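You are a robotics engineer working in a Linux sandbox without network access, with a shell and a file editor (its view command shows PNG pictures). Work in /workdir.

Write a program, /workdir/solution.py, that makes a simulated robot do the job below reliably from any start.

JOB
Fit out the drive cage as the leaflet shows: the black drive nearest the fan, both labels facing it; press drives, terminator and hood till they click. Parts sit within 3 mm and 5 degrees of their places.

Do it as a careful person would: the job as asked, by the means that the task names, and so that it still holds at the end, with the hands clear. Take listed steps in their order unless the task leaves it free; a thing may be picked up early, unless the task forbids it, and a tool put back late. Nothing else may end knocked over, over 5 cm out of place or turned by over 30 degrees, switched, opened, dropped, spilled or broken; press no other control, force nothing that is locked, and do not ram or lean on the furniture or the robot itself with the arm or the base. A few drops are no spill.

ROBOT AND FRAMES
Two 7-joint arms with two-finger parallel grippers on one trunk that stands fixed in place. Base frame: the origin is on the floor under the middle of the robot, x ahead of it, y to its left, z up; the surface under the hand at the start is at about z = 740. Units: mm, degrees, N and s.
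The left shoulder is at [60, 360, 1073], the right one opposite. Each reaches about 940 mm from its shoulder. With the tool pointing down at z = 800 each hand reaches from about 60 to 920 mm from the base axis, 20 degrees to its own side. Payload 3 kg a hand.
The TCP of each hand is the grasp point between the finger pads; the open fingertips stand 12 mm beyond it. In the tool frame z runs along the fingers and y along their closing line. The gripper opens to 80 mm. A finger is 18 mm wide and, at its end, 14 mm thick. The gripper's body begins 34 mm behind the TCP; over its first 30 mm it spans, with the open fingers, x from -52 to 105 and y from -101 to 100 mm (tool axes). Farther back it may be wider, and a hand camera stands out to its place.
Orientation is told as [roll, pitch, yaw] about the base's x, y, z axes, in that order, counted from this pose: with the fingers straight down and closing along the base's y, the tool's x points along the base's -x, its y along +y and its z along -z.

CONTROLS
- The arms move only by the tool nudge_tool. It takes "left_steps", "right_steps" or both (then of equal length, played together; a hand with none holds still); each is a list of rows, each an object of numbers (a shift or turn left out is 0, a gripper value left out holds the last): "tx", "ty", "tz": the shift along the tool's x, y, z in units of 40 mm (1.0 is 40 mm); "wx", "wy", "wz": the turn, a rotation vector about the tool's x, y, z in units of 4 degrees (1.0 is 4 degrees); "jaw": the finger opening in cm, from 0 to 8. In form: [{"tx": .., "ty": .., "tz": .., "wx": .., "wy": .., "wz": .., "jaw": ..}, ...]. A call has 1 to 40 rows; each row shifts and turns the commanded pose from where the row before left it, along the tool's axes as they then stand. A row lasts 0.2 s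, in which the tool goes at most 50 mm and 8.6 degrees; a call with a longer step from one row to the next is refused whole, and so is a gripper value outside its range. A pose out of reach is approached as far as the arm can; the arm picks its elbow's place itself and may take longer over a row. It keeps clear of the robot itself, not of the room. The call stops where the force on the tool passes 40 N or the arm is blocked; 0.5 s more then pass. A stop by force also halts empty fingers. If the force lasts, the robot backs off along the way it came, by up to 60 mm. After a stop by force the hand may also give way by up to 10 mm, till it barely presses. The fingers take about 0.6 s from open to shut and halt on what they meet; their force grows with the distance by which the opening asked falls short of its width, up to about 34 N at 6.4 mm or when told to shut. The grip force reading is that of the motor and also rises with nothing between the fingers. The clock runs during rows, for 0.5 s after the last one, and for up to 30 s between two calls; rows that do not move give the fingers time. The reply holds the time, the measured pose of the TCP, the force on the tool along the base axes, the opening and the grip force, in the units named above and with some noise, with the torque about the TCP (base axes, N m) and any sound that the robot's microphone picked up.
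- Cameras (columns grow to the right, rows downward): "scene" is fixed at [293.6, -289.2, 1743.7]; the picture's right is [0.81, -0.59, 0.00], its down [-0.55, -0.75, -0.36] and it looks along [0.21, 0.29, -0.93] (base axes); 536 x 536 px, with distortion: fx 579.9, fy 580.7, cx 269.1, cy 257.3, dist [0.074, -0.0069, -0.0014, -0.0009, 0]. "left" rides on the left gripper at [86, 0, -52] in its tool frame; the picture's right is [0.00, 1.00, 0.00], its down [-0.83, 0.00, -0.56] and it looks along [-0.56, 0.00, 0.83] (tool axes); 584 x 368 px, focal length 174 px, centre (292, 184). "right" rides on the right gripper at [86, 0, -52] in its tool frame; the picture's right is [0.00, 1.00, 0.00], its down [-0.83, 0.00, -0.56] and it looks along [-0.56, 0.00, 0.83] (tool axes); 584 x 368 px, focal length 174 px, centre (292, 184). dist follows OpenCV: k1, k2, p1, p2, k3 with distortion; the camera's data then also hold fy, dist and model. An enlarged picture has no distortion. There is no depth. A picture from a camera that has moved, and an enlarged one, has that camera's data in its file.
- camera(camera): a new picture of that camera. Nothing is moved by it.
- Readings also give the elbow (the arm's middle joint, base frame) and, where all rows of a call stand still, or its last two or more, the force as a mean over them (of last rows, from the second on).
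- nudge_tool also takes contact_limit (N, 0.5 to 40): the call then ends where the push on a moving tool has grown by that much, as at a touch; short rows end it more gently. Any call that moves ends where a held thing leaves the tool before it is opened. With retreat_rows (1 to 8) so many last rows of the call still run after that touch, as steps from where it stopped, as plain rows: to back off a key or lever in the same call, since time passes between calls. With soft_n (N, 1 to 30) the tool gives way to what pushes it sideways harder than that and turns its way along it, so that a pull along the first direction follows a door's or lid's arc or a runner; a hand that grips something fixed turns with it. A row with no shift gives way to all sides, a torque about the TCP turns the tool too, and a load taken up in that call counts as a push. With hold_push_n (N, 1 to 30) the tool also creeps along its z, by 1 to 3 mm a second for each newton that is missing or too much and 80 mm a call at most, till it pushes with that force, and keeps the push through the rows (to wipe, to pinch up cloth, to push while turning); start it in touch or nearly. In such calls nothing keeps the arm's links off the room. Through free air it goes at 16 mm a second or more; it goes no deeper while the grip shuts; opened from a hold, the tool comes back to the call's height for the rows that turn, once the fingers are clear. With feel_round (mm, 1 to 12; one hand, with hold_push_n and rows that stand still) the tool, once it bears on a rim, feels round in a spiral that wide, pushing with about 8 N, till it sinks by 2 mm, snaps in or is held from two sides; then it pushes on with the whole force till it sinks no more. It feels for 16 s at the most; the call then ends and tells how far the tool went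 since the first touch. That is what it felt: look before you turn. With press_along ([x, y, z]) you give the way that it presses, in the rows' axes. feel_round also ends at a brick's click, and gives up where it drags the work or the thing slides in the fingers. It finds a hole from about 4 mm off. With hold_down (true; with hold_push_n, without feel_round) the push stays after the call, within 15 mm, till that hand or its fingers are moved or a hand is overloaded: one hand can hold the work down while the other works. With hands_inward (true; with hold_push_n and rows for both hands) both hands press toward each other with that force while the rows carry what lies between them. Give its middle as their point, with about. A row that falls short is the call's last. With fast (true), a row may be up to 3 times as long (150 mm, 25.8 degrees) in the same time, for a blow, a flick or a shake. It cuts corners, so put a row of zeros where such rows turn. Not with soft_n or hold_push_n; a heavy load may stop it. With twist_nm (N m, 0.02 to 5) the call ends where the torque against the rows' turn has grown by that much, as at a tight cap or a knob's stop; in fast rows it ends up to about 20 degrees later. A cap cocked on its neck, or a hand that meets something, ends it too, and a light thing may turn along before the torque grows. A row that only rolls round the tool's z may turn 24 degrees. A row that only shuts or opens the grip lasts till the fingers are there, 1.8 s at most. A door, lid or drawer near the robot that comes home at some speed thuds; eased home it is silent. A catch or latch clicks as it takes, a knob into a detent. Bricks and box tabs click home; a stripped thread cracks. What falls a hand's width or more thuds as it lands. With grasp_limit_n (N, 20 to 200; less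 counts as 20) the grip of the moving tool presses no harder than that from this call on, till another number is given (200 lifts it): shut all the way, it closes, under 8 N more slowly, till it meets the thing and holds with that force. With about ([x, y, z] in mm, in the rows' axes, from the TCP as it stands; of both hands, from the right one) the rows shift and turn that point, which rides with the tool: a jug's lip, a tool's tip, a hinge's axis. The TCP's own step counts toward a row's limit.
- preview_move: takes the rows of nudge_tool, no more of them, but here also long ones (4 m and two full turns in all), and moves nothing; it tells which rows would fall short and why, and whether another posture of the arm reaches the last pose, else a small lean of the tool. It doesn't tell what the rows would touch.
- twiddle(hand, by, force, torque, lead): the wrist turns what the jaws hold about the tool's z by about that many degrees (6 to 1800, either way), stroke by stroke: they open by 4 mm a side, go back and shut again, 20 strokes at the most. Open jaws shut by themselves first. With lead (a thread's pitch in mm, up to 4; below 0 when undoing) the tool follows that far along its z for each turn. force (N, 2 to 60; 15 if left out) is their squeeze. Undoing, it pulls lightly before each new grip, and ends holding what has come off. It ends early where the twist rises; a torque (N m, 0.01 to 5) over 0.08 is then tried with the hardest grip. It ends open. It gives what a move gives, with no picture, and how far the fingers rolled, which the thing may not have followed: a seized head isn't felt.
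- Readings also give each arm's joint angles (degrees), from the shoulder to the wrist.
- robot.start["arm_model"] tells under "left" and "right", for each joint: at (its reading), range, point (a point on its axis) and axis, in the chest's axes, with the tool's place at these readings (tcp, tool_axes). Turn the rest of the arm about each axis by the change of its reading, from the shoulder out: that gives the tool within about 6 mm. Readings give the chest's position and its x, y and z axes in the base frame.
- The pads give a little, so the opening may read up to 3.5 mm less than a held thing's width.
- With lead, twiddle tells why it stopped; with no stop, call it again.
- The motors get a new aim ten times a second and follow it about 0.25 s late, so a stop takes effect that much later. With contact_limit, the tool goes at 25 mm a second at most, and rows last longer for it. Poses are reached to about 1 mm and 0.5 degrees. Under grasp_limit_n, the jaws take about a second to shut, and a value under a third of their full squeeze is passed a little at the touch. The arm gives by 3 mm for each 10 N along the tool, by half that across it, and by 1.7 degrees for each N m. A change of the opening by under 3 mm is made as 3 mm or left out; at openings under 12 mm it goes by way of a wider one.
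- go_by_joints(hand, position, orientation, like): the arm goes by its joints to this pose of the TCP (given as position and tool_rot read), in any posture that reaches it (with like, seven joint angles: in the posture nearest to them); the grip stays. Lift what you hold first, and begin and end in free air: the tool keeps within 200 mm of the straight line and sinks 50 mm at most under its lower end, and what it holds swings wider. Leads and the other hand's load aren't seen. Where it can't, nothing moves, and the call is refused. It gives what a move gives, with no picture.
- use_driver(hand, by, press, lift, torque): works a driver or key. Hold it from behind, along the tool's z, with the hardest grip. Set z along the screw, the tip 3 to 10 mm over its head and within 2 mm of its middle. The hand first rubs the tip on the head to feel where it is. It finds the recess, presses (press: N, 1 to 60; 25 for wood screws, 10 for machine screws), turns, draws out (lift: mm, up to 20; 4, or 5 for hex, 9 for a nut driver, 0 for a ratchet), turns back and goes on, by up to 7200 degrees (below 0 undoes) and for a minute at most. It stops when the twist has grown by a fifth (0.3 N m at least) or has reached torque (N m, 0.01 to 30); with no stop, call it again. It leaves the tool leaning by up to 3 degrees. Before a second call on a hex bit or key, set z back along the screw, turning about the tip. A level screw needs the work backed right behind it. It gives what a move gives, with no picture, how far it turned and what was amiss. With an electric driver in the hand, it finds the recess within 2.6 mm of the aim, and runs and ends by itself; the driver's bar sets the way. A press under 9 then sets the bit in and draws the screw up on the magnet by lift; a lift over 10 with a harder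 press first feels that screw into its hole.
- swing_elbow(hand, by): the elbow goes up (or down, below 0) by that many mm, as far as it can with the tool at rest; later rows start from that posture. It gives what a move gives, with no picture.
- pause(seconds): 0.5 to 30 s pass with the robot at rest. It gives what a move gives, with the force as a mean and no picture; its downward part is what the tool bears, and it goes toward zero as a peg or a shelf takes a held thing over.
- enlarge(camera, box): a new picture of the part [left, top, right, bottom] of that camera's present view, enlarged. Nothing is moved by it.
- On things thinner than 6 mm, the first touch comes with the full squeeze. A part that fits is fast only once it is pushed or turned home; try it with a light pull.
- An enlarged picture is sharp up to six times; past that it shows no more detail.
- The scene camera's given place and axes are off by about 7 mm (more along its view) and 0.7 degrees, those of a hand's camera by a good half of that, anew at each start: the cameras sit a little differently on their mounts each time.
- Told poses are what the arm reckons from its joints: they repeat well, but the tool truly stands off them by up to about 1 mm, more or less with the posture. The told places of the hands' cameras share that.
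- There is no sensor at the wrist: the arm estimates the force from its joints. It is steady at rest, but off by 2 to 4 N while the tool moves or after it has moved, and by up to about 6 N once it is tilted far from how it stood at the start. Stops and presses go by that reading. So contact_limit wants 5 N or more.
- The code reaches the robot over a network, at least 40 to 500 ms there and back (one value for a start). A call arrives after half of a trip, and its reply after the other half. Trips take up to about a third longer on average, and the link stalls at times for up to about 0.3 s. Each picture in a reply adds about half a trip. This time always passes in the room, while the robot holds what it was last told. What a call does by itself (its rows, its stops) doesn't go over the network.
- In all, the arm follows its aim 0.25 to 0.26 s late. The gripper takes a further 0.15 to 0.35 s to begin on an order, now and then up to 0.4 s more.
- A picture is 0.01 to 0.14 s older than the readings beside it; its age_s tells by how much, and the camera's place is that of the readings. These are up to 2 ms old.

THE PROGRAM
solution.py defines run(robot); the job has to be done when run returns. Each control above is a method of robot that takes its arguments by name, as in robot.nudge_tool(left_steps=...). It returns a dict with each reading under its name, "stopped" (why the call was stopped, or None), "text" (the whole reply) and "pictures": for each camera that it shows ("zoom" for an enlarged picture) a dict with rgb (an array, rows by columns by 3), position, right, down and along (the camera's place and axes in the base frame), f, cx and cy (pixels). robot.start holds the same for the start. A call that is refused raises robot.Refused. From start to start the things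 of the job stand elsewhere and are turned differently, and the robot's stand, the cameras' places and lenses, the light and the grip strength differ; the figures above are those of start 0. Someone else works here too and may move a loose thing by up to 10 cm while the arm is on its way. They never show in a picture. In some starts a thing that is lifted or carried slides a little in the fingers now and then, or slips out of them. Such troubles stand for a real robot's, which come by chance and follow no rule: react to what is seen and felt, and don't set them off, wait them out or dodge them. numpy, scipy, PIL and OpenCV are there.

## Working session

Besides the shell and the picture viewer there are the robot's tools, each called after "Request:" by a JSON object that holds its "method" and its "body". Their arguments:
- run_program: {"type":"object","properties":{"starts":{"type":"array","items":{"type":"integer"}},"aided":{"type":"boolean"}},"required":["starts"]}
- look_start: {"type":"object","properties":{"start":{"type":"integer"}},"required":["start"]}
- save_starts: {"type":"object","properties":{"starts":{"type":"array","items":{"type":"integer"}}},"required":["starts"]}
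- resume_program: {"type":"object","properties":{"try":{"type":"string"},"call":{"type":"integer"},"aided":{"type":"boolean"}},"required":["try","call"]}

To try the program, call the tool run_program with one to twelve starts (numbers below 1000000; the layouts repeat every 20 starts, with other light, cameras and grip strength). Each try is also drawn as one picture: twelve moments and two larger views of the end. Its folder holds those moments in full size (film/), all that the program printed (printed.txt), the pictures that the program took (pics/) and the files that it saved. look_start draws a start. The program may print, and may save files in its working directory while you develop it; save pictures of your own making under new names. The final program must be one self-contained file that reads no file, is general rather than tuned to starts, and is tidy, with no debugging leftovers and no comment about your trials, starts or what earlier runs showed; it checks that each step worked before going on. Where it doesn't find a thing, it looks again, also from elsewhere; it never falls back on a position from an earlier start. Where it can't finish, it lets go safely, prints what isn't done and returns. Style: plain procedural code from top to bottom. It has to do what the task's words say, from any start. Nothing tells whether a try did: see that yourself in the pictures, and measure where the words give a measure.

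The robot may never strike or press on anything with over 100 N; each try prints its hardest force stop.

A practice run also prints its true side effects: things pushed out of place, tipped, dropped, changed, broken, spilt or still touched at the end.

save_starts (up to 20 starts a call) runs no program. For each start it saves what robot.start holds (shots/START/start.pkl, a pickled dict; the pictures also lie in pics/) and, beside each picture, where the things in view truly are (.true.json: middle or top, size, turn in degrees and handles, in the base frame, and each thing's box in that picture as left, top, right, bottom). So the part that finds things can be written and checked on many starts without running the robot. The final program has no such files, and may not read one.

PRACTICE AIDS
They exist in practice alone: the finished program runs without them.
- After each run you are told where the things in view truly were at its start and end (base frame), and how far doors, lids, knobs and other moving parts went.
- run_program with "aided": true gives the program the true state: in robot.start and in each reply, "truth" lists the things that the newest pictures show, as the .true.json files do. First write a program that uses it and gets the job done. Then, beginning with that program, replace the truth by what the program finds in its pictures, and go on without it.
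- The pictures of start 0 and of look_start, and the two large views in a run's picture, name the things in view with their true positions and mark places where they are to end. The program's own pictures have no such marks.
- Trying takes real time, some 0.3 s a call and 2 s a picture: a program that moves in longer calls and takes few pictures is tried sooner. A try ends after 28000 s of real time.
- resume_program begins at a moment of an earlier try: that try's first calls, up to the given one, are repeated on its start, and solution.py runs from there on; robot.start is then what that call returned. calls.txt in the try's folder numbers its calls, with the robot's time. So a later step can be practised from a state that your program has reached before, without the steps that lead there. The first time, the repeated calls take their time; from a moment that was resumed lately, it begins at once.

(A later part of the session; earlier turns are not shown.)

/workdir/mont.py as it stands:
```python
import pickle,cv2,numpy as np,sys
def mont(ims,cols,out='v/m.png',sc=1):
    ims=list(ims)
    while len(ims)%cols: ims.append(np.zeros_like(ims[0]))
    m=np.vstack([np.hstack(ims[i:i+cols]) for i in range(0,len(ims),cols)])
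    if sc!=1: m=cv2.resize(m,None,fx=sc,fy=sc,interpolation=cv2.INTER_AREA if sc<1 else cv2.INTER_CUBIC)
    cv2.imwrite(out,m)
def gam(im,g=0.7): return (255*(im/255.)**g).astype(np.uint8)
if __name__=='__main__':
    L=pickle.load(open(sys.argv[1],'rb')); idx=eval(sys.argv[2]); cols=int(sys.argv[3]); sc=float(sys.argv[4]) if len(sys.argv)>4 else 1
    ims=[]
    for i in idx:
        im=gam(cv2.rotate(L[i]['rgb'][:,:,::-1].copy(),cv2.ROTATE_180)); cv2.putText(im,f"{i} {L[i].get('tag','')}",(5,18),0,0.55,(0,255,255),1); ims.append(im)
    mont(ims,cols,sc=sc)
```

```bash
cd /workdir && cut -c1-230 runs/009_start17/log.txt | grep -v '^  File\|^    ' | head -150
```

```text
[  1     2]   nudge left 6 {} F [2.4, -0.8, -0.1] M [0.02, 0.22, -0.01] w 79.9 z 1150.7  {'head pan, tilt': [-5.9, 41.5]}
[  2     3]   nudge right 4 {} F [1.3, -0.1, -1.0] M [0.11, 0.06, -0.08] w 79.9 z 1150.8  {'head pan, tilt': [-5.9, 41.5]}
[  3     6]   nudge left 12 {} F [-0.7, 1.1, 0.7] M [-0.18, -0.02, 0.06] w 79.9 z 1150.0  {'head pan, tilt': [-5.9, 41.5]}
[  4     9]   nudge right 8 {} F [1.2, -0.5, 0.1] M [0.08, 0.02, -0.08] w 79.9 z 1138.6  {'head pan, tilt': [-5.9, 41.5]}
[  5     9]   best_match -> ('cage', 6, array([583.8 , -51.12, 730.98,   0.27,  -0.02, -98.67]), np.float64(0.59))
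[  6     9]   fit#0 discover cage pic2 f=370 share=0.69 d= [-0.41  0.24  2.64  0.23 -0.17 -0.11]
[  6     9] calibrate right
[  7    13]   nudge right 6 {} F [0.2, -1.2, -0.5] M [0.06, 0.0, -0.01] w 79.9 z 1020.6  {'head pan, tilt': [-5.9, 41.5]}
[  8    13]   fit#1 calibrate cage pic3 f=332 share=0.68 d= [ 0.9  -2.86 -1.73  0.57 -0.25  0.1 ]
[  9    17]   nudge right 12 {} F [0.2, -1.2, -1.3] M [0.14, -0.04, 0.08] w 79.9 z 1025.5  {'head pan, tilt': [-5.9, 41.5]}
[ 10    17]   fit#2 calibrate cage pic4 f=363 share=0.67 d= [ 4.86 -0.16  0.4   0.33 -0.37  0.04]
[ 11    20]   nudge right 9 {} F [0.5, -1.0, -1.9] M [0.16, -0.07, 0.16] w 79.9 z 993.6  {'head pan, tilt': [-5.9, 41.5]}
[ 12    20]   fit#3 calibrate cage pic5 f=334 share=0.73 d= [ 1.69  1.56  3.69  0.4  -0.04 -0.14]
[ 13    23]   nudge right 11 {} F [0.2, -0.5, 0.3] M [0.16, 0.09, -0.08] w 79.9 z 1025.5  {'head pan, tilt': [-6.0, 41.5]}
[ 14    23]   fit#4 calibrate cage pic6 f=294 share=0.62 d= [-0.54 -1.3  -1.99  0.15 -0.3   0.07]
[ 15    26]   nudge right 11 {} F [1.5, -0.7, -0.7] M [0.08, 0.15, 0.06] w 79.9 z 994.2  {'head pan, tilt': [-5.9, 41.5]}
[ 16    26]   fit#5 calibrate cage pic7 f=303 share=0.71 d= [-4.55 -4.65  2.88  0.07  0.02 -0.13]
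[ 17    29]   nudge right 9 {} F [0.6, -0.5, 0.8] M [0.15, 0.02, -0.01] w 79.9 z 1025.3  {'head pan, tilt': [-5.9, 41.5]}
[ 18    29]   fit#6 calibrate cage pic8 f=356 share=0.67 d= [-2.39 -6.89 -0.07  0.36  0.22  0.  ]
[ 18    29]   calibrate -> (array([-3.09, -0.66, -7.68,  0.23,  0.58, -0.24]), array([577.93, -53.66, 738.99,   0.  ,   0.  , -98.25]))
[ 18    29] take_stock drive holder
[ 19    33]   nudge right 14 {} F [0.1, 1.4, -0.4] M [-0.14, 0.07, 0.03] w 79.9 z 1139.9  {'head pan, tilt': [-6.0, 41.5]}
[ 20    33]   best_match -> ('set', 6, array([ 534.94, -366.43,  737.15,   -0.11,   -0.15,  -92.9 ]), np.float64(0.69))
[ 21    33]   fit#7 discover set pic10 f=435 share=0.71 d= [-0.49 -0.74  1.54  0.56  0.11 -0.15]
[ 22    36]   nudge right 5 {} F [1.1, -0.6, 0.0] M [0.16, 0.17, 0.12] w 79.9 z 1076.5  {'head pan, tilt': [-5.9, 41.5]}
[ 23    36]   fit#8 take_stock silver drive pic11 f=376 share=0.77 d= [-0.02 -0.12  0.66  1.32 -0.18 -0.22]
[ 23    36]   fit#9 take_stock black drive pic11 f=376 share=0.86 d= [-0.02 -1.45  0.21  0.2  -0.09  0.03]
[ 23    36]   fit#10 take_stock terminator pic11 f=376 share=0.80 d= [-1.32 -0.94 -0.07 -0.87  4.04 -0.68]
[ 23    36]   fit#11 take_stock hood pic11 f=376 share=0.15 d= [ 1.11  6.77  1.36  0.23 -0.85 -1.24]
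[ 23    36] seek hood
[ 24    38]   nudge right 5 {} F [1.3, 0.8, 0.9] M [0.12, 0.08, -0.02] w 79.9 z 1073.3  {'head pan, tilt': [-5.9, 41.5]}
[ 25    38]   best_match -> ('hood', 11, array([ 439.27, -283.59,  747.11,    4.95,    2.45,  179.12]), np.float64(0.86))
[ 26    38]   fit#12 seek hood pic13 f=731 share=0.84 d= [-0.09 -0.1  -0.35 -0.11  0.39 -0.12]
[ 26    38] calibrate left
[ 27    42]   nudge right 8 {} F [1.2, -0.7, 0.4] M [0.19, 0.02, 0.13] w 79.9 z 1150.3  {'head pan, tilt': [-5.9, 41.5]}
[ 28    47]   nudge left 20 {} F [2.1, 3.2, -1.0] M [-0.34, 0.33, 0.06] w 79.9 z 1025.0  {'head pan, tilt': [-5.9, 41.5]}
[ 29    47]   fit#13 calibrate cage pic14 f=377 share=0.73 d= [ 3.58  0.72  3.54  0.28 -0.4  -0.3 ]
[ 30    50]   nudge left 12 {} F [1.1, 0.0, 0.9] M [0.11, 0.12, 0.1] w 79.9 z 1030.6  {'head pan, tilt': [-5.9, 41.5]}
[ 31    50]   fit#14 calibrate cage pic15 f=444 share=0.75 d= [ 3.33 -4.28  4.83 -0.02 -0.47 -0.35]
[ 32    53]   nudge left 9 {} F [1.1, -0.9, 0.6] M [0.01, 0.17, 0.17] w 79.9 z 1000.0  {'head pan, tilt': [-5.9, 41.5]}
[ 33    53]   fit#15 calibrate cage pic16 f=307 share=0.76 d= [ 2.7  -3.1   6.36  0.27 -0.61 -0.35]
[ 34    56]   nudge left 11 {} F [0.6, 0.4, 1.4] M [-0.05, 0.19, 0.1] w 79.9 z 1030.4  {'head pan, tilt': [-5.9, 41.5]}
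[ 35    56]   fit#16 calibrate cage pic17 f=334 share=0.72 d= [ 2.9   0.02  4.91  0.34 -0.31 -0.3 ]
[ 36    59]   nudge left 11 {} F [0.0, -0.5, 1.8] M [-0.08, 0.02, 0.2] w 79.9 z 999.6  {'head pan, tilt': [-5.9, 41.5]}
[ 37    59]   fit#17 calibrate cage pic18 f=339 share=0.78 d= [ 0.68  0.35  6.41  0.5   0.01 -0.45]
[ 38    62]   nudge left 9 {} F [0.2, -0.9, 0.0] M [-0.01, 0.08, 0.07] w 79.9 z 1030.2  {'head pan, tilt': [-5.9, 41.5]}
[ 39    62]   fit#18 calibrate cage pic19 f=319 share=0.70 d= [ 0.05  2.79  3.13  0.31 -0.04 -0.33]
[ 39    62]   calibrate -> (array([ 1.21, -2.39, -0.17,  0.45,  0.25, -0.17]), array([575.97, -52.67, 741.5 ,   0.  ,   0.  , -98.32]))
[ 39    62] take_stock rail holder
[ 40    66]   nudge left 12 {} F [0.3, 0.4, -0.2] M [-0.06, 0.04, 0.0] w 79.9 z 1138.6  {'head pan, tilt': [-5.9, 41.5]}
[ 41    66]   best_match -> ('set', 6, array([499.41, 192.92, 740.73,   0.24,   0.07, -92.39]), np.float64(0.65))
[ 42    66]   fit#19 discover set pic21 f=523 share=0.77 d= [ 0.03  0.06  0.5  -0.1  -0.17  0.04]
[ 43    69]   nudge left 5 {} F [1.0, -0.6, 1.0] M [0.12, 0.21, 0.14] w 79.9 z 1078.0  {'head pan, tilt': [-5.9, 41.5]}
[ 44    69]   fit#20 take_stock rail pic22 f=424 share=0.64 d= [ 0.14 -3.42 -0.41 -3.52 -0.53  1.44]
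[ 44    69]   fit#21 take_stock rail pic22 f=424 share=0.65 d= [-0.16 -0.59 -0.02 -0.73 -0.41 -0.89]
[ 44    69]   fit#22 take_stock rail pic22 f=424 share=0.79 d= [-0.55 -0.76 -1.02 -0.07  0.39 -0.86]
[ 44    69]   fit#23 take_stock rail pic22 f=424 share=0.77 d= [-0.67 -0.24 -0.66  0.4  -0.04 -1.95]
[ 44    69]   fit#24 take_stock fan pic22 f=424 share=0.85 d= [-0.06 -0.52 -0.34 -0.76 -0.23 -0.06]
[ 44    69]   fit#25 take_stock filter pic22 f=424 share=0.76 d= [-0.46 -0.62  0.87 -0.34  0.2   0.21]
[ 44    69] install =========== rail 1
[ 44    69] pick rail 1
[ 45    73]   nudge left 8 {} F [0.1, -1.3, 1.0] M [0.05, 0.02, 0.07] w 15.7 z 935.1  {'head pan, tilt': [-5.9, 41.5]}
[ 46    73]   fit#26 pick rail pic23 f=543 share=0.73 d= [-1.    0.75  1.88  2.2   0.59 -1.19]
[ 47    75]   nudge left 3 {} F [0.3, 0.0, 0.3] M [0.01, 0.05, 0.04] w 15.7 z 915.9  {'head pan, tilt': [-5.9, 41.5]}
[ 48    76]   nudge left 6 {'contact_limit': 8} F [1.3, 1.1, 0.6] M [-0.14, 0.29, 0.02] w 15.7 z 892.1  {'head pan, tilt': [-5.9, 41.5]}
[ 49    77]   nudge left 1 {} F [1.6, 1.2, 0.2] M [-0.18, 0.31, 0.02] w 15.7 z 892.2  {'head pan, tilt': [-5.9, 41.5]}
[ 50    78]   nudge left 1 {} F [1.7, 1.0, 0.1] M [-0.21, 0.23, 0.06] w 15.7 z 892.3  {'head pan, tilt': [-5.9, 41.5]}
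[ 51    79]   nudge left 1 {} F [1.8, 0.9, 0.3] M [-0.2, 0.24, 0.04] w 15.7 z 892.3  {'head pan, tilt': [-5.9, 41.5]}
[ 52    80]   nudge left 1 {} F [1.0, 0.5, 0.6] M [-0.13, 0.17, 0.14] w 15.7 z 892.1  {'head pan, tilt': [-5.9, 41.5]}
[ 53    81]   nudge left 1 {} F [1.4, 0.6, 1.0] M [-0.27, 0.17, 0.13] w 3.2 z 892.3  {'head pan, tilt': [-5.9, 41.5]}
[ 54    82]   nudge left 2 {} F [1.4, 0.6, 0.9] M [-0.31, 0.19, 0.12] w 3.2 z 892.3  {'head pan, tilt': [-5.9, 41.5]}
[ 55    84]   nudge left 7 {} F [0.9, 1.5, 0.6] M [-0.13, 0.13, 0.05] w 3.2 z 937.0  {'head pan, tilt': [-5.9, 41.5]}
[ 55    84]   pick -> ('left', 'w', 3.2, 'F', [0.9, 1.5, 0.6], array([ -2.  ,   0.43, 139.79,   0.  ,   0.08,  90.  ]), [8.1, 2.0, 2.4, 137.7, -0.2, 41.6, 8.7])
[ 56    88]   nudge left 16 {} F [0.8, 1.6, -0.9] M [-0.31, 0.05, 0.0] w 3.2 z 1066.9  {'head pan, tilt': [-5.9, 41.5]}
[ 57    88]   fit#27 measure rail pic24 f=301 share=0.68 d= [-1.38  0.07  1.33  0.06 -1.3  -0.05]
[ 57    88]   fit#28 measure cage pic24 f=301 share=0.75 d= [ 0.08  0.16  0.31 -0.03 -0.02  0.02]
[ 58    89]   nudge left 1 {} F [0.9, 0.8, -0.9] M [-0.21, 0.07, -0.04] w 3.2 z 1066.8  {'head pan, tilt': [-5.9, 41.5]}
[ 59    92]   nudge left 8 {'contact_limit': 8} F [0.0, -0.2, 0.4] M [0.09, 0.09, 0.04] w 3.2 z 1034.0  {'head pan, tilt': [-5.9, 41.5]}
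[ 60    92]   nudge left 1 {} F [0.3, 0.4, 0.1] M [-0.05, 0.06, 0.0] w 3.2 z 1034.2  {'head pan, tilt': [-5.9, 41.5]}
[ 61    92]   fit#29 measure rail pic25 f=313 share=0.66 d= [ 0.04 -0.23  0.11  0.05  0.09  0.15]
[ 61    92]   fit#30 measure cage pic25 f=313 share=0.69 d= [-0.   -0.1  -1.14 -0.16 -0.23  0.07]
[ 62    94]   nudge left 1 {} F [-0.2, 0.1, -0.6] M [-0.11, -0.07, 0.01] w 3.2 z 1032.6  {'head pan, tilt': [-5.9, 41.5]}
[ 63    94]   nudge left 1 {} F [-0.2, 0.8, -1.0] M [-0.12, 0.05, 0.1] w 3.2 z 1033.7  {'head pan, tilt': [-5.9, 41.5]}
[ 64    95]   nudge left 1 {} F [-0.2, 0.9, -0.9] M [-0.08, 0.0, 0.03] w 3.2 z 1032.2  {'head pan, tilt': [-5.9, 41.5]}
[ 65    96]   nudge left 1 {} F [0.0, 0.8, -0.9] M [-0.09, 0.0, 0.05] w 3.2 z 1032.3  {'head pan, tilt': [-5.9, 41.5]}
[ 66    97]   nudge left 1 {} F [-0.1, 0.7, -0.9] M [-0.06, 0.01, 0.05] w 3.2 z 1032.3  {'head pan, tilt': [-5.9, 41.5]}
[ 67    97]   fit#31 measure rail pic26 f=314 share=0.63 d= [ 0.5   0.55 -0.69 -0.15 -0.19 -0.4 ]
[ 67    97]   fit#32 measure cage pic26 f=314 share=0.72 d= [-0.61  0.44 -0.52 -0.11 -0.24 -0.01]
[ 68    98]   nudge left 1 {} F [0.1, 0.9, -0.9] M [-0.09, 0.02, 0.04] w 3.2 z 1032.3  {'head pan, tilt': [-5.9, 41.5]}
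[ 69    99]   nudge left 1 {} F [0.3, 1.1, -0.2] M [-0.17, 0.0, 0.05] w 3.2 z 1031.2  {'head pan, tilt': [-5.9, 41.5]}
[ 70   100]   nudge left 1 {} F [0.0, 1.1, -0.2] M [-0.17, -0.02, 0.07] w 3.2 z 1031.3  {'head pan, tilt': [-5.9, 41.5]}
[ 71   100]   nudge left 1 {} F [0.2, 1.2, -0.2] M [-0.19, -0.01, 0.05] w 3.2 z 1031.3  {'head pan, tilt': [-5.9, 41.5]}
[ 71   100]   align -> ('part-seat', array([ -0.21,  -0.39, 131.85,   0.09,   0.09,   0.44]), 'F', [0.2, 1.2, -0.2], [21.1, 14.2, 15.4, 106.2, -3.3, 61.3, 29.5])
[ 71   100]   height_left -> [ -0.21  -0.39 131.85   0.09   0.09   0.44]
[ 72   107]   nudge left 31 {'contact_limit': 7} F [0.9, 0.6, 3.2] M [-0.06, 0.22, 0.0] w 3.2 z 902.3 stopped in row 31 (left hand): the force on the tool changed by as much as was asked; the commanded pose now l {'head pan, tilt'
[ 72   107]   height_left -> [-0.18  0.05  2.85  0.09  0.09  0.44]
[ 73   112]   nudge left 19 {} F [0.4, 0.9, -1.7] M [-0.05, -0.1, 0.13] w 3.2 z 1031.5  {'head pan, tilt': [-5.9, 41.5]}
[ 74   112]   fit#33 measure rail pic27 f=312 share=0.65 d= [ 0.15 -0.53  0.25 -0.12  2.12  0.26]
[ 74   112]   fit#34 measure cage pic27 f=312 share=0.72 d= [ 0.07  0.37 -0.05 -0.08 -0.3  -0.05]
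[ 75   114]   nudge left 3 {} F [-0.3, 0.6, 0.1] M [-0.12, 0.05, 0.09] w 3.2 z 1030.8  {'head pan, tilt': [-5.9, 41.5]}
[ 76   114]   fit#35 measure rail pic28 f=305 share=0.63 d= [-0.6   0.2  -0.11  0.14 -2.09  0.  ]
[ 76   114]   fit#36 measure cage pic28 f=305 share=0.72 d= [-0.38  0.07  0.36 -0.07 -0.22 -0.  ]
[ 77   115]   nudge left 3 {} F [1.1, 1.2, 1.2] M [-0.11, 0.26, 0.12] w 3.2 z 1031.0  {'head pan, tilt': [-5.9, 41.5]}
[ 78   116]   nudge left 1 {} F [1.4, 1.5, 0.7] M [-0.1, 0.19, 0.05] w 3.2 z 1031.9  {'head pan, tilt': [-5.9, 41.5]}
[ 79   117]   nudge left 1 {} F [1.4, 1.2, 0.7] M [-0.05, 0.19, 0.05] w 3.2 z 1031.9  {'head pan, tilt': [-5.9, 41.5]}
[ 80   118]   nudge left 1 {} F [1.4, 1.0, 0.9] M [0.02, 0.22, 0.07] w 3.2 z 1031.8  {'head pan, tilt': [-5.9, 41.5]}
[ 81   118]   nudge left 1 {} F [1.5, 1.1, 1.0] M [0.0, 0.21, 0.06] w 3.2 z 1031.7  {'head pan, tilt': [-5.9, 41.5]}
[ 82   118]   fit#37 measure rail pic29 f=312 share=0.67 d= [ 0.48 -0.28  0.47 -0.13  2.29  0.26]
[ 82   118]   fit#38 measure cage pic29 f=312 share=0.72 d= [-0.24 -0.19 -0.15 -0.09 -0.26  0.02]
[ 83   120]   nudge left 3 {} F [2.2, 0.9, -0.1] M [-0.19, 0.31, 0.06] w 3.2 z 1031.6  {'head pan, tilt': [-5.9, 41.5]}
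[ 84   121]   nudge left 1 {} F [2.4, 0.9, 0.3] M [-0.14, 0.28, 0.09] w 3.2 z 1031.7  {'head pan, tilt': [-5.9, 41.5]}
[ 85   121]   fit#39 measure rail pic30 f=306 share=0.63 d= [-0.5   0.1  -0.32  0.08 -2.17 -0.32]
[ 85   121]   fit#40 measure cage pic30 f=306 share=0.71 d= [-0.61  0.33 -0.02 -0.07 -0.28 -0.06]
[ 86   122]   nudge left 3 {} F [2.1, 1.2, -0.1] M [-0.17, 0.28, 0.07] w 3.2 z 1030.6  {'head pan, tilt': [-5.9, 41.5]}
[ 87   123]   nudge left 1 {} F [1.2, 1.0, -0.1] M [-0.17, 0.11, 0.06] w 3.2 z 1031.8  {'head pan, tilt': [-5.9, 41.5]}
[ 87   123]   align -> ('part-seat', array([  0.09,  -0.07, 132.58,   0.29,   0.05,   0.34]), 'F', [1.2, 1.0, -0.1], [21.2, 13.8, 15.2, 106.7, -3.2, 60.8, 29.5])
[ 87   123]   height_left -> [  0.09  -0.07 132.58   0.29   0.05   0.34]
[ 88   130]   nudge left 31 {'contact_limit': 7} F [1.9, 0.6, 1.3] M [-0.17, 0.17, 0.08] w 3.2 z 902.3 stopped in row 31 (left hand): the force on the tool changed by as much as was asked; the commanded pose now l {'head pan, tilt
[ 88   130]   height_left -> [0.23 0.05 3.08 0.19 0.05 0.34]
[ 89   135]   nudge left 19 {} F [-0.1, 0.5, -0.7] M [-0.09, 0.04, 0.13] w 3.2 z 1031.6  {'head pan, tilt': [-5.9, 41.5]}
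[ 90   135]   fit#41 measure rail pic31 f=315 share=0.67 d= [-0.14 -0.1   0.19  0.23 -0.05  0.12]
[ 90   135]   fit#42 measure cage pic31 f=315 share=0.71 d= [ 0.03  0.25  0.17 -0.08 -0.32 -0.  ]
[ 91   136]   nudge left 1 {} F [-0.8, 0.4, -0.2] M [-0.1, -0.07, 0.08] w 3.2 z 1030.9  {'head pan, tilt': [-5.9, 41.5]}
[ 92   137]   nudge left 1 {} F [-0.9, 0.3, -0.1] M [-0.08, -0.1, 0.07] w 3.2 z 1030.9  {'head pan, tilt': [-5.9, 41.5]}
[ 93   138]   nudge left 1 {} F [-0.3, -0.2, -0.3] M [-0.07, -0.07, 0.13] w 3.2 z 1031.8  {'head pan, tilt': [-5.9, 41.5]}
[ 94   138]   nudge left 1 {} F [0.1, -0.7, -0.6] M [-0.07, 0.05, 0.12] w 3.2 z 1031.6  {'head pan, tilt': [-5.9, 41.5]}
[ 95   139]   nudge left 1 {} F [0.1, -0.8, -0.9] M [-0.08, 0.02, 0.1] w 3.2 z 1031.4  {'head pan, tilt': [-5.9, 41.5]}
[ 95   139]   align -> ('part-seat', array([ -0.29,   0.17, 132.03,  -0.16,  -0.15,  -0.27]), 'F', [0.1, -0.8, -0.9], [21.2, 14.3, 15.1, 106.1, -3.1, 61.4, 28.8])
[ 95   139]   height_left -> [  0.51   0.17 132.03  -0.16  -0.15  -0.27]
[ 96   146]   nudge left 31 {'contact_limit': 7} F [3.3, 0.8, 2.1] M [-0.17, 0.48, 0.07] w 3.2 z 902.1 stopped in row 31 (left hand): the force on the tool changed by as much as was asked; the commanded pose now l {'head pan, tilt
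[ 96   146]   height_left -> [ 0.41 -0.13  2.73 -0.06 -0.15 -0.27]
[ 97   150]   nudge left 19 {} F [1.5, -0.2, -1.3] M [0.06, 0.12, -0.04] w 3.2 z 1031.1  {'head pan, tilt': [-5.9, 41.5]}
[ 98   150]   fit#43 measure rail pic32 f=313 share=0.68 d= [ 0.83  0.37 -0.07 -0.32  2.08 -0.09]
[ 98   150]   fit#44 measure cage pic32 f=313 share=0.72 d= [-0.71 -0.15  0.4  -0.06 -0.25  0.02]
[ 99   152]   nudge left 3 {} F [1.2, 0.8, -0.1] M [-0.1, 0.04, 0.14] w 3.2 z 1031.2  {'head pan, tilt': [-5.9, 41.5]}
[100   153]   nudge left 1 {} F [1.3, 0.7, -0.3] M [-0.11, 0.07, 0.11] w 3.2 z 1031.3  {'head pan, tilt': [-5.9, 41.5]}
[101   154]   nudge left 1 {} F [0.6, 1.0, -0.1] M [-0.15, 0.03, 0.01] w 3.2 z 1032.0  {'head pan, tilt': [-5.9, 41.5]}
[102   155]   nudge left 1 {} F [0.6, 1.3, -0.2] M [-0.2, 0.05, 0.02] w 3.2 z 1032.0  {'head pan, tilt': [-5.9, 41.5]}
[103   156]   nudge left 1 {} F [0.9, 1.3, -0.4] M [-0.2, 0.2, -0.05] w 3.2 z 1031.7  {'head pan, tilt': [-5.9, 41.5]}
[104   156]   fit#45 measure rail pic33 f=306 share=0.70 d= [-1.5   0.11  0.22  0.09 -1.89 -0.04]
[104   156]   fit#46 measure cage pic33 f=306 share=0.72 d= [-0.47  0.51 -0.18 -0.03 -0.27 -0.07]
[105   157]   nudge left 1 {} F [1.1, 2.0, 0.0] M [-0.23, 0.17, 0.02] w 3.2 z 1031.9  {'head pan, tilt': [-5.9, 41.5]}
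[106   158]   nudge left 1 {} F [1.2, 1.8, 0.3] M [-0.24, 0.13, 0.05] w 3.2 z 1030.5  {'head pan, tilt': [-5.9, 41.5]}
[107   158]   nudge left 1 {} F [1.1, 1.9, -0.5] M [-0.27, 0.06, 0.02] w 3.2 z 1031.6  {'head pan, tilt': [-5.9, 41.5]}
[108   159]   nudge left 1 {} F [0.4, 1.2, -0.5] M [-0.17, 0.04, 0.01] w 3.2 z 1031.6  {'head pan, tilt': [-5.9, 41.5]}
[109   160]   nudge left 1 {} F [0.4, 1.4, -0.3] M [-0.18, 0.03, 0.02] w 3.2 z 1031.5  {'head pan, tilt': [-5.9, 41.5]}
[110   160]   fit#47 measure rail pic34 f=312 share=0.71 d= [ 0.65 -0.29  0.13  0.16 -0.03  0.29]
[110   160]   fit#48 measure cage pic34 f=312 share=0.71 d= [-0.04 -0.26  0.19 -0.02 -0.26 -0.03]
[111   161]   nudge left 1 {} F [0.8, 1.9, -0.6] M [-0.22, 0.04, 0.03] w 3.2 z 1031.5  {'head pan, tilt': [-5.9, 41.5]}
[112   162]   nudge left 1 {} F [0.8, 0.8, -0.8] M [-0.02, 0.05, 0.08] w 3.2 z 1031.4  {'head pan, tilt': [-5.9, 41.5]}
```

```bash
cd /workdir && python3 ov.py 009 '[26,(29,30),(33,34),(35,36)]' 2 1.6; grep -v "nudge.*{} F.*  {'head pan, tilt': [^']*}$" runs/009_start17/log.txt | sed "s/{'head pan.*//; s/stopped in row/row/; s/the force on the tool changed.*/TOUCH/; s/array//g" | grep -v '^  File\|^    ' | awk '/=== silver/{p=1} p' | cut -c1-200 | head -90
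```

```text
[211   310] install =========== silver drive
[211   310] pick silver drive
[214   322]   fit#76 pick silver drive pic52 f=383 share=0.81 d= [ 0.19 -1.49  0.7  -1.12  0.    0.12]
[220   328]   nudge right 6 {'contact_limit': 8} F [0.9, 0.6, 1.1] M [-0.07, 0.05, 0.03] w 37.6 z 898.1  
[227   336]   pick -> ('right', 'w', 25.9, 'F', [1.3, -1.1, -5.3], ([  0.02,  -0.  , 139.98,   0.  ,  -0.07, 180.  ]), [19.5, 12.0, -17.7, 124.1, 5.1, 44.4, -88.3])
[229   340]   fit#77 measure silver drive pic53 f=253 share=0.72 d= [-0.13 -1.52  0.31 -0.44 -0.07 -0.07]
[229   340]   fit#78 measure cage pic53 f=253 share=0.61 d= [ 0.89  2.54 -0.79  0.03  0.1   0.  ]
[231   343]   nudge right 5 {'contact_limit': 8} F [1.1, -0.9, -4.8] M [0.22, -0.07, 0.19] w 25.9 z 1052.4  
[236   346]   fit#79 measure silver drive pic54 f=254 share=0.70 d= [ 0.3   0.3  -0.14  0.1   0.    0.04]
[236   346]   fit#80 measure cage pic54 f=254 share=0.60 d= [ 0.47 -0.02 -0.51 -0.04  0.03  0.09]
[240   350]   align -> ('part-seat', ([  0.52,  -0.23, 151.66,   0.1 ,  -0.23,   0.15]), 'F', [1.4, -0.4, -5.1], [36.8, 13.3, -8.1, 104.2, 1.6, 62.4, -53.8])
[240   350]   height_left -> [  0.52  -0.23 151.66   0.1   -0.23   0.15]
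[241   358]   nudge right 35 {'contact_limit': 7} F [-1.3, -1.5, -5.9] M [0.27, 0.14, -0.09] w 25.9 z 903.2 row 35 (right hand): TOUCH
[241   358]   height_left -> [-0.25 -0.58  3.65 -0.2  -0.23  0.15]
[241   358]   height_left -> [-0.25 -0.58  3.65 -0.2  -0.23  0.15]
[242   360]   nudge right 9 {'contact_limit': 30} F [-5.5, -1.0, -3.0] M [-0.27, -0.47, -0.31] w 25.9 z 899.9 row 9 (right hand): TOUCH
[246   365]   fit#81 check cage pic55 f=288 share=0.55 d= [-0.19 -0.21 -0.86  0.08 -0.05  0.03]
[246   365]   fit#82 check silver drive pic55 f=288 share=0.91 d= [ 2.07 -0.02  1.95 -0.01 -0.7  -0.05]
[246   365]   check -> (([ 2.93, -0.03,  1.96, -0.01, -0.7 , -0.05]), np.float64(0.9141430992177352))
[246   365] install =========== black drive
[246   365] pick black drive
[248   368]   fit#83 pick black drive pic56 f=382 share=0.64 d= [-3.84 -1.77 -0.24 -1.19  1.84 -0.25]
[250   369]   fit#84 pick black drive pic57 f=380 share=0.68 d= [ 3.12  1.18  0.01  1.13 -1.64  0.12]
[255   375]   nudge right 6 {'contact_limit': 8} F [-0.4, -0.2, 0.7] M [0.12, -0.03, 0.14] w 38.0 z 896.3  
[258   380]   pick -> ('right', 'w', 25.9, 'F', [0.1, 1.4, -5.3], ([ -0.02,   0.  , 139.76,   0.  ,  -0.3 , 180.  ]), [16.5, 2.8, -13.8, 136.6, 1.5, 40.3, -85.4])
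[260   384]   fit#85 measure black drive pic58 f=251 share=0.68 d= [ 0.11 -1.31 -0.84 -0.16  0.22 -0.1 ]
[260   384]   fit#86 measure cage pic58 f=251 share=0.62 d= [-0.    0.14 -0.05 -0.02  0.02 -0.05]
[262   387]   nudge right 6 {'contact_limit': 8} F [0.1, -0.8, -4.1] M [0.28, 0.02, 0.07] w 25.9 z 1049.2  
[264   387]   fit#87 measure black drive pic59 f=250 share=0.64 d= [-0.33 -0.07  0.39 -0.05  0.03 -0.02]
[264   387]   fit#88 measure cage pic59 f=250 share=0.61 d= [-0.3   0.06  0.38  0.08  0.09 -0.02]
[264   387]   align -> ('part-seat', ([ -0.17,  -0.01, 151.64,   0.21,  -0.14,   0.16]), 'F', [0.9, -1.7, -5.0], [28.7, 6.4, 3.7, 113.9, -0.4, 59.0, -49.2])
[264   387]   height_left -> [ -0.17  -0.01 151.64   0.21  -0.14   0.16]
[265   396]   nudge right 35 {'contact_limit': 7} F [0.8, -1.2, -5.3] M [0.16, 0.08, -0.01] w 25.9 z 902.8 row 35 (right hand): TOUCH
[265   396]   height_left -> [-1.07  0.39  4.54  0.11 -0.14  0.06]
[265   396]   height_left -> [-1.07  0.39  4.54  0.11 -0.14  0.06]
[266   398]   nudge right 10 {'contact_limit': 30} F [-4.3, -3.0, -1.4] M [0.2, 0.18, -0.07] w 25.9 z 897.6 row 8 (right hand): the force on the tool passed its limit at 40 N (the readings are from af
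[267   399]   nudge right 1 {} F [0.1, -1.3, 0.9] M [0.28, -0.11, -0.05] w 38.0 z 897.8  
[268   400]   nudge right 2 {} F [-0.1, -1.0, 0.6] M [0.24, -0.13, -0.06] w 38.0 z 897.6  
[269   402]   nudge right 7 {} F [0.9, 0.4, -0.7] M [0.12, 0.06, 0.08] w 38.0 z 943.6  
[270   402]   fit#89 check cage pic60 f=284 share=0.65 d= [ 0.2  -0.47 -0.33  0.11 -0.01 -0.01]
[270   402]   fit#90 check black drive pic60 f=284 share=0.77 d= [-0.09 -0.17  0.81 -0.14  0.09  0.2 ]
[270   402]   check -> (([-0.2 , -0.34,  0.81, -0.14,  0.09,  0.2 ]), np.float64(0.7704832909276621))
[270   402] install =========== fan
[270   402] pick fan
[271   407]   nudge right 17 {} F [1.1, -0.7, -1.4] M [0.13, 0.08, 0.11] w 38.0 z 1152.1  
[272   411]   nudge left 16 {} F [0.2, 0.3, 1.9] M [0.02, 0.09, 0.12] w 41.2 z 890.4  
[273   411]   fit#91 pick fan pic61 f=645 share=0.74 d= [-0.26  0.11  0.45  0.51  0.09  0.01]
[274   412]   nudge left 3 {} F [0.7, 0.0, 0.9] M [-0.06, 0.09, 0.02] w 41.2 z 869.7  
[275   413]   nudge left 1 {} F [-0.2, 0.3, 0.8] M [-0.08, 0.0, 0.04] w 41.2 z 870.1  
[276   415]   nudge left 6 {'contact_limit': 8} F [0.6, 0.0, 2.1] M [-0.08, 0.14, 0.06] w 41.2 z 846.4  
[277   416]   nudge left 1 {} F [0.7, 0.1, 2.0] M [-0.08, 0.17, 0.06] w 41.2 z 846.2  
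[278   416]   nudge left 1 {} F [0.6, 0.3, 1.7] M [-0.02, 0.1, 0.07] w 41.2 z 844.9  
[279   417]   nudge left 1 {} F [-0.1, -0.3, 0.9] M [0.03, 0.04, 0.08] w 41.2 z 846.3  
[280   418]   nudge left 1 {} F [0.0, -0.3, 1.0] M [0.03, 0.04, 0.08] w 41.2 z 846.3  
[281   419]   nudge left 1 {} F [-0.3, 0.1, 1.1] M [0.01, -0.01, 0.02] w 29.7 z 846.1  
[282   420]   nudge left 2 {} F [-0.4, 0.1, 1.1] M [0.03, -0.01, 0.02] w 29.7 z 846.1  
[283   422]   nudge left 7 {} F [0.1, -0.2, -0.9] M [0.15, -0.02, 0.07] w 29.7 z 890.3  
[283   422]   pick -> ('left', 'w', 29.7, 'F', [0.1, -0.2, -0.9], ([ 0.  ,  0.45, 95.37,  0.  ,  0.24, 90.  ]), [-25.6, -4.9, 42.9, 154.4, 6.3, 29.9, 9.3])
[284   426]   nudge left 17 {} F [-0.2, -0.5, -0.5] M [0.0, -0.03, 0.08] w 29.7 z 1020.3  
[285   426]   fit#92 measure fan pic62 f=319 share=0.77 d= [-0.74  0.1  -0.47  0.45  0.7  -0.11]
[285   426]   fit#93 measure cage pic62 f=319 share=0.70 d= [-0.78 -1.97  1.7   0.02 -0.07  0.06]
[286   428]   nudge left 1 {} F [0.2, -0.4, -0.2] M [0.01, 0.02, 0.03] w 29.7 z 1018.1  
[287   430]   nudge left 8 {'contact_limit': 8} F [1.2, 1.8, 1.6] M [-0.24, 0.12, 0.09] w 29.7 z 985.3  
[288   431]   nudge left 1 {} F [1.3, 0.9, -0.9] M [-0.21, 0.21, 0.07] w 29.7 z 987.6  
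[289   432]   nudge left 1 {} F [1.3, 1.0, -0.9] M [-0.21, 0.21, 0.07] w 29.7 z 987.4  
[290   432]   fit#94 measure fan pic63 f=324 share=0.66 d= [ 0.47 -0.27 -0.12 -0.04 -1.05 -0.01]
[290   432]   fit#95 measure cage pic63 f=324 share=0.67 d= [ 0.16 -0.45  0.67  0.06 -0.   -0.06]
[291   433]   nudge left 1 {} F [2.3, 0.0, -0.5] M [-0.1, 0.11, 0.0] w 29.7 z 986.2  
[292   434]   nudge left 1 {} F [2.3, 0.8, -1.0] M [-0.16, 0.19, -0.01] w 29.7 z 988.1  
[293   434]   nudge left 1 {} F [2.2, 0.9, -0.8] M [-0.12, 0.16, 0.05] w 29.7 z 987.6  
[294   435]   nudge left 1 {} F [2.0, 0.9, -0.7] M [-0.1, 0.14, 0.06] w 29.7 z 987.6  
[295   436]   nudge left 1 {} F [1.7, 0.3, -0.7] M [-0.15, 0.19, 0.01] w 29.7 z 988.5  
[295   436]   align -> ('part-seat', ([ -0.64,   0.36, 107.29,  -0.17,   0.59,  -0.04]), 'F', [1.7, 0.3, -0.7], [-7.2, 24.1, 54.0, 110.3, -23.3, 58.4, 49.0])
[295   436]   height_left -> [ -0.64   0.36 107.29  -0.17   0.59  -0.04]
[296   442]   nudge left 25 {'contact_limit': 7} F [3.4, 1.0, 0.0] M [-0.39, 0.08, 0.06] w 29.7 z 881.1 row 25 (left hand): TOUCH
[296   442]   height_left -> [-0.49  0.37 -0.11  0.23 -0.01 -0.03]
[297   443]   nudge left 1 {} F [1.1, 1.3, -0.6] M [-0.21, 0.08, 0.06] w 41.8 z 880.9  
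[298   444]   nudge left 2 {} F [1.1, 1.4, -0.4] M [-0.23, 0.06, 0.05] w 41.8 z 880.9  
[299   446]   nudge left 7 {} F [0.0, 1.2, -0.6] M [-0.13, -0.02, 0.05] w 41.8 z 926.0  
[300   446]   fit#96 check cage pic64 f=470 share=0.76 d= [ 0.15 -0.06  0.12  0.12 -0.07 -0.04]
[300   446]   fit#97 check fan pic64 f=470 share=0.66 d= [-0.1   0.02 -0.69 -0.17  0.02 -0.04]
[300   446]   check -> (([-0.12, -0.14, -0.69, -0.17,  0.02, -0.04]), np.float64(0.6600979284022331))
[300   446] install =========== filter
[300   446] pick filter
[301   450]   nudge left 15 {} F [0.8, 0.9, 1.3] M [-0.09, 0.12, 0.08] w 41.8 z 893.3  
[302   450]   fit#98 pick filter pic65 f=784 share=0.51 d= [ 0.08  0.63  0.47  1.46 -0.26 -0.14]
[302   450] seek filter
[303   453]   nudge left 10 {} F [1.2, 0.6, 1.0] M [-0.03, 0.13, 0.07] w 79.7 z 1077.7  
[304   453]   best_match -> ('filter', 11, ([446.03, 143.19, 750.91,  -0.52,   0.16, -91.9 ]), np.float64(0.74))
[305   453]   fit#99 seek filter pic67 f=868 share=0.86 d= [-0.01  0.8   0.38  0.97 -0.37 -0.53]
```

View /workdir/v/m.png

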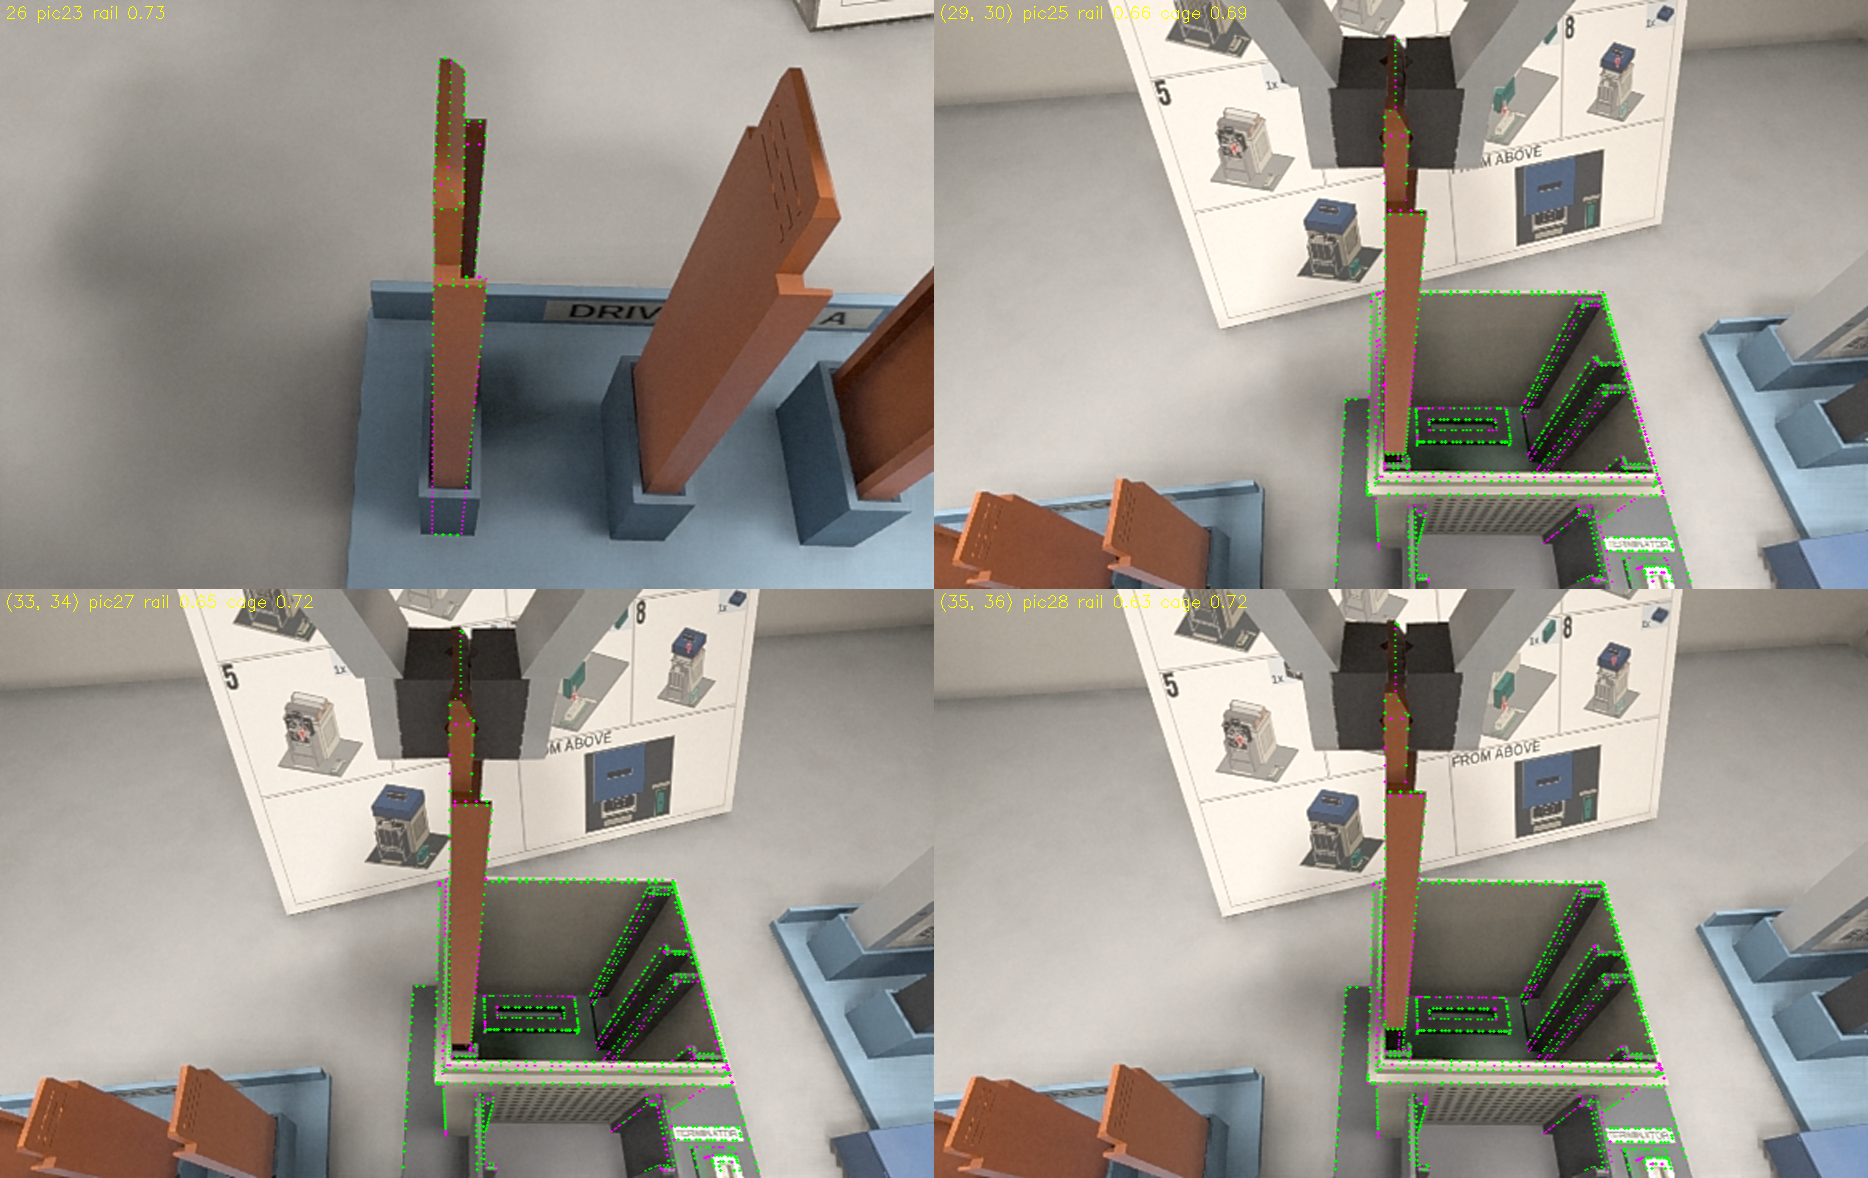

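```bash
cd /workdir && grep -n "contact_limit': 30" runs/009_start17/log.txt | cut -c150-; grep -c click runs/009_start17/log.txt; python3 ov.py 009 '[98,(81,82),(79,80),(94,95),83,(96,97)]' 2 1.6; sed -n '240,244p' runs/009_start17/calls.txt | cut -c1-200
```

```text
force on the tool changed by as much as was asked; the commanded pose now l {'head pan, tilt': [-5.9, 41.5], 'heard': 'snap', 'stopped in row 9 (right hand)': "the force on the tool changed by as much as was asked; the commanded pose now lies on the row's line, as far along as the tool got"}
rce on the tool passed its limit at 40 N (the readings are from after the {'head pan, tilt': [-5.9, 41.5], 'heard': 'snap', 'stops so far': '1, the hardest at 40 N', 'stopped in row 8 (right hand)': 'the force on the tool passed its limit at 40 N (the readings are from after the stop); the commanded pose is now the measured one'}
1
240 349.8 s nudge_tool
241 357.5 s nudge_tool
242 360.1 s nudge_tool
243 361.7 s nudge_tool
244 362.8 s nudge_tool
```

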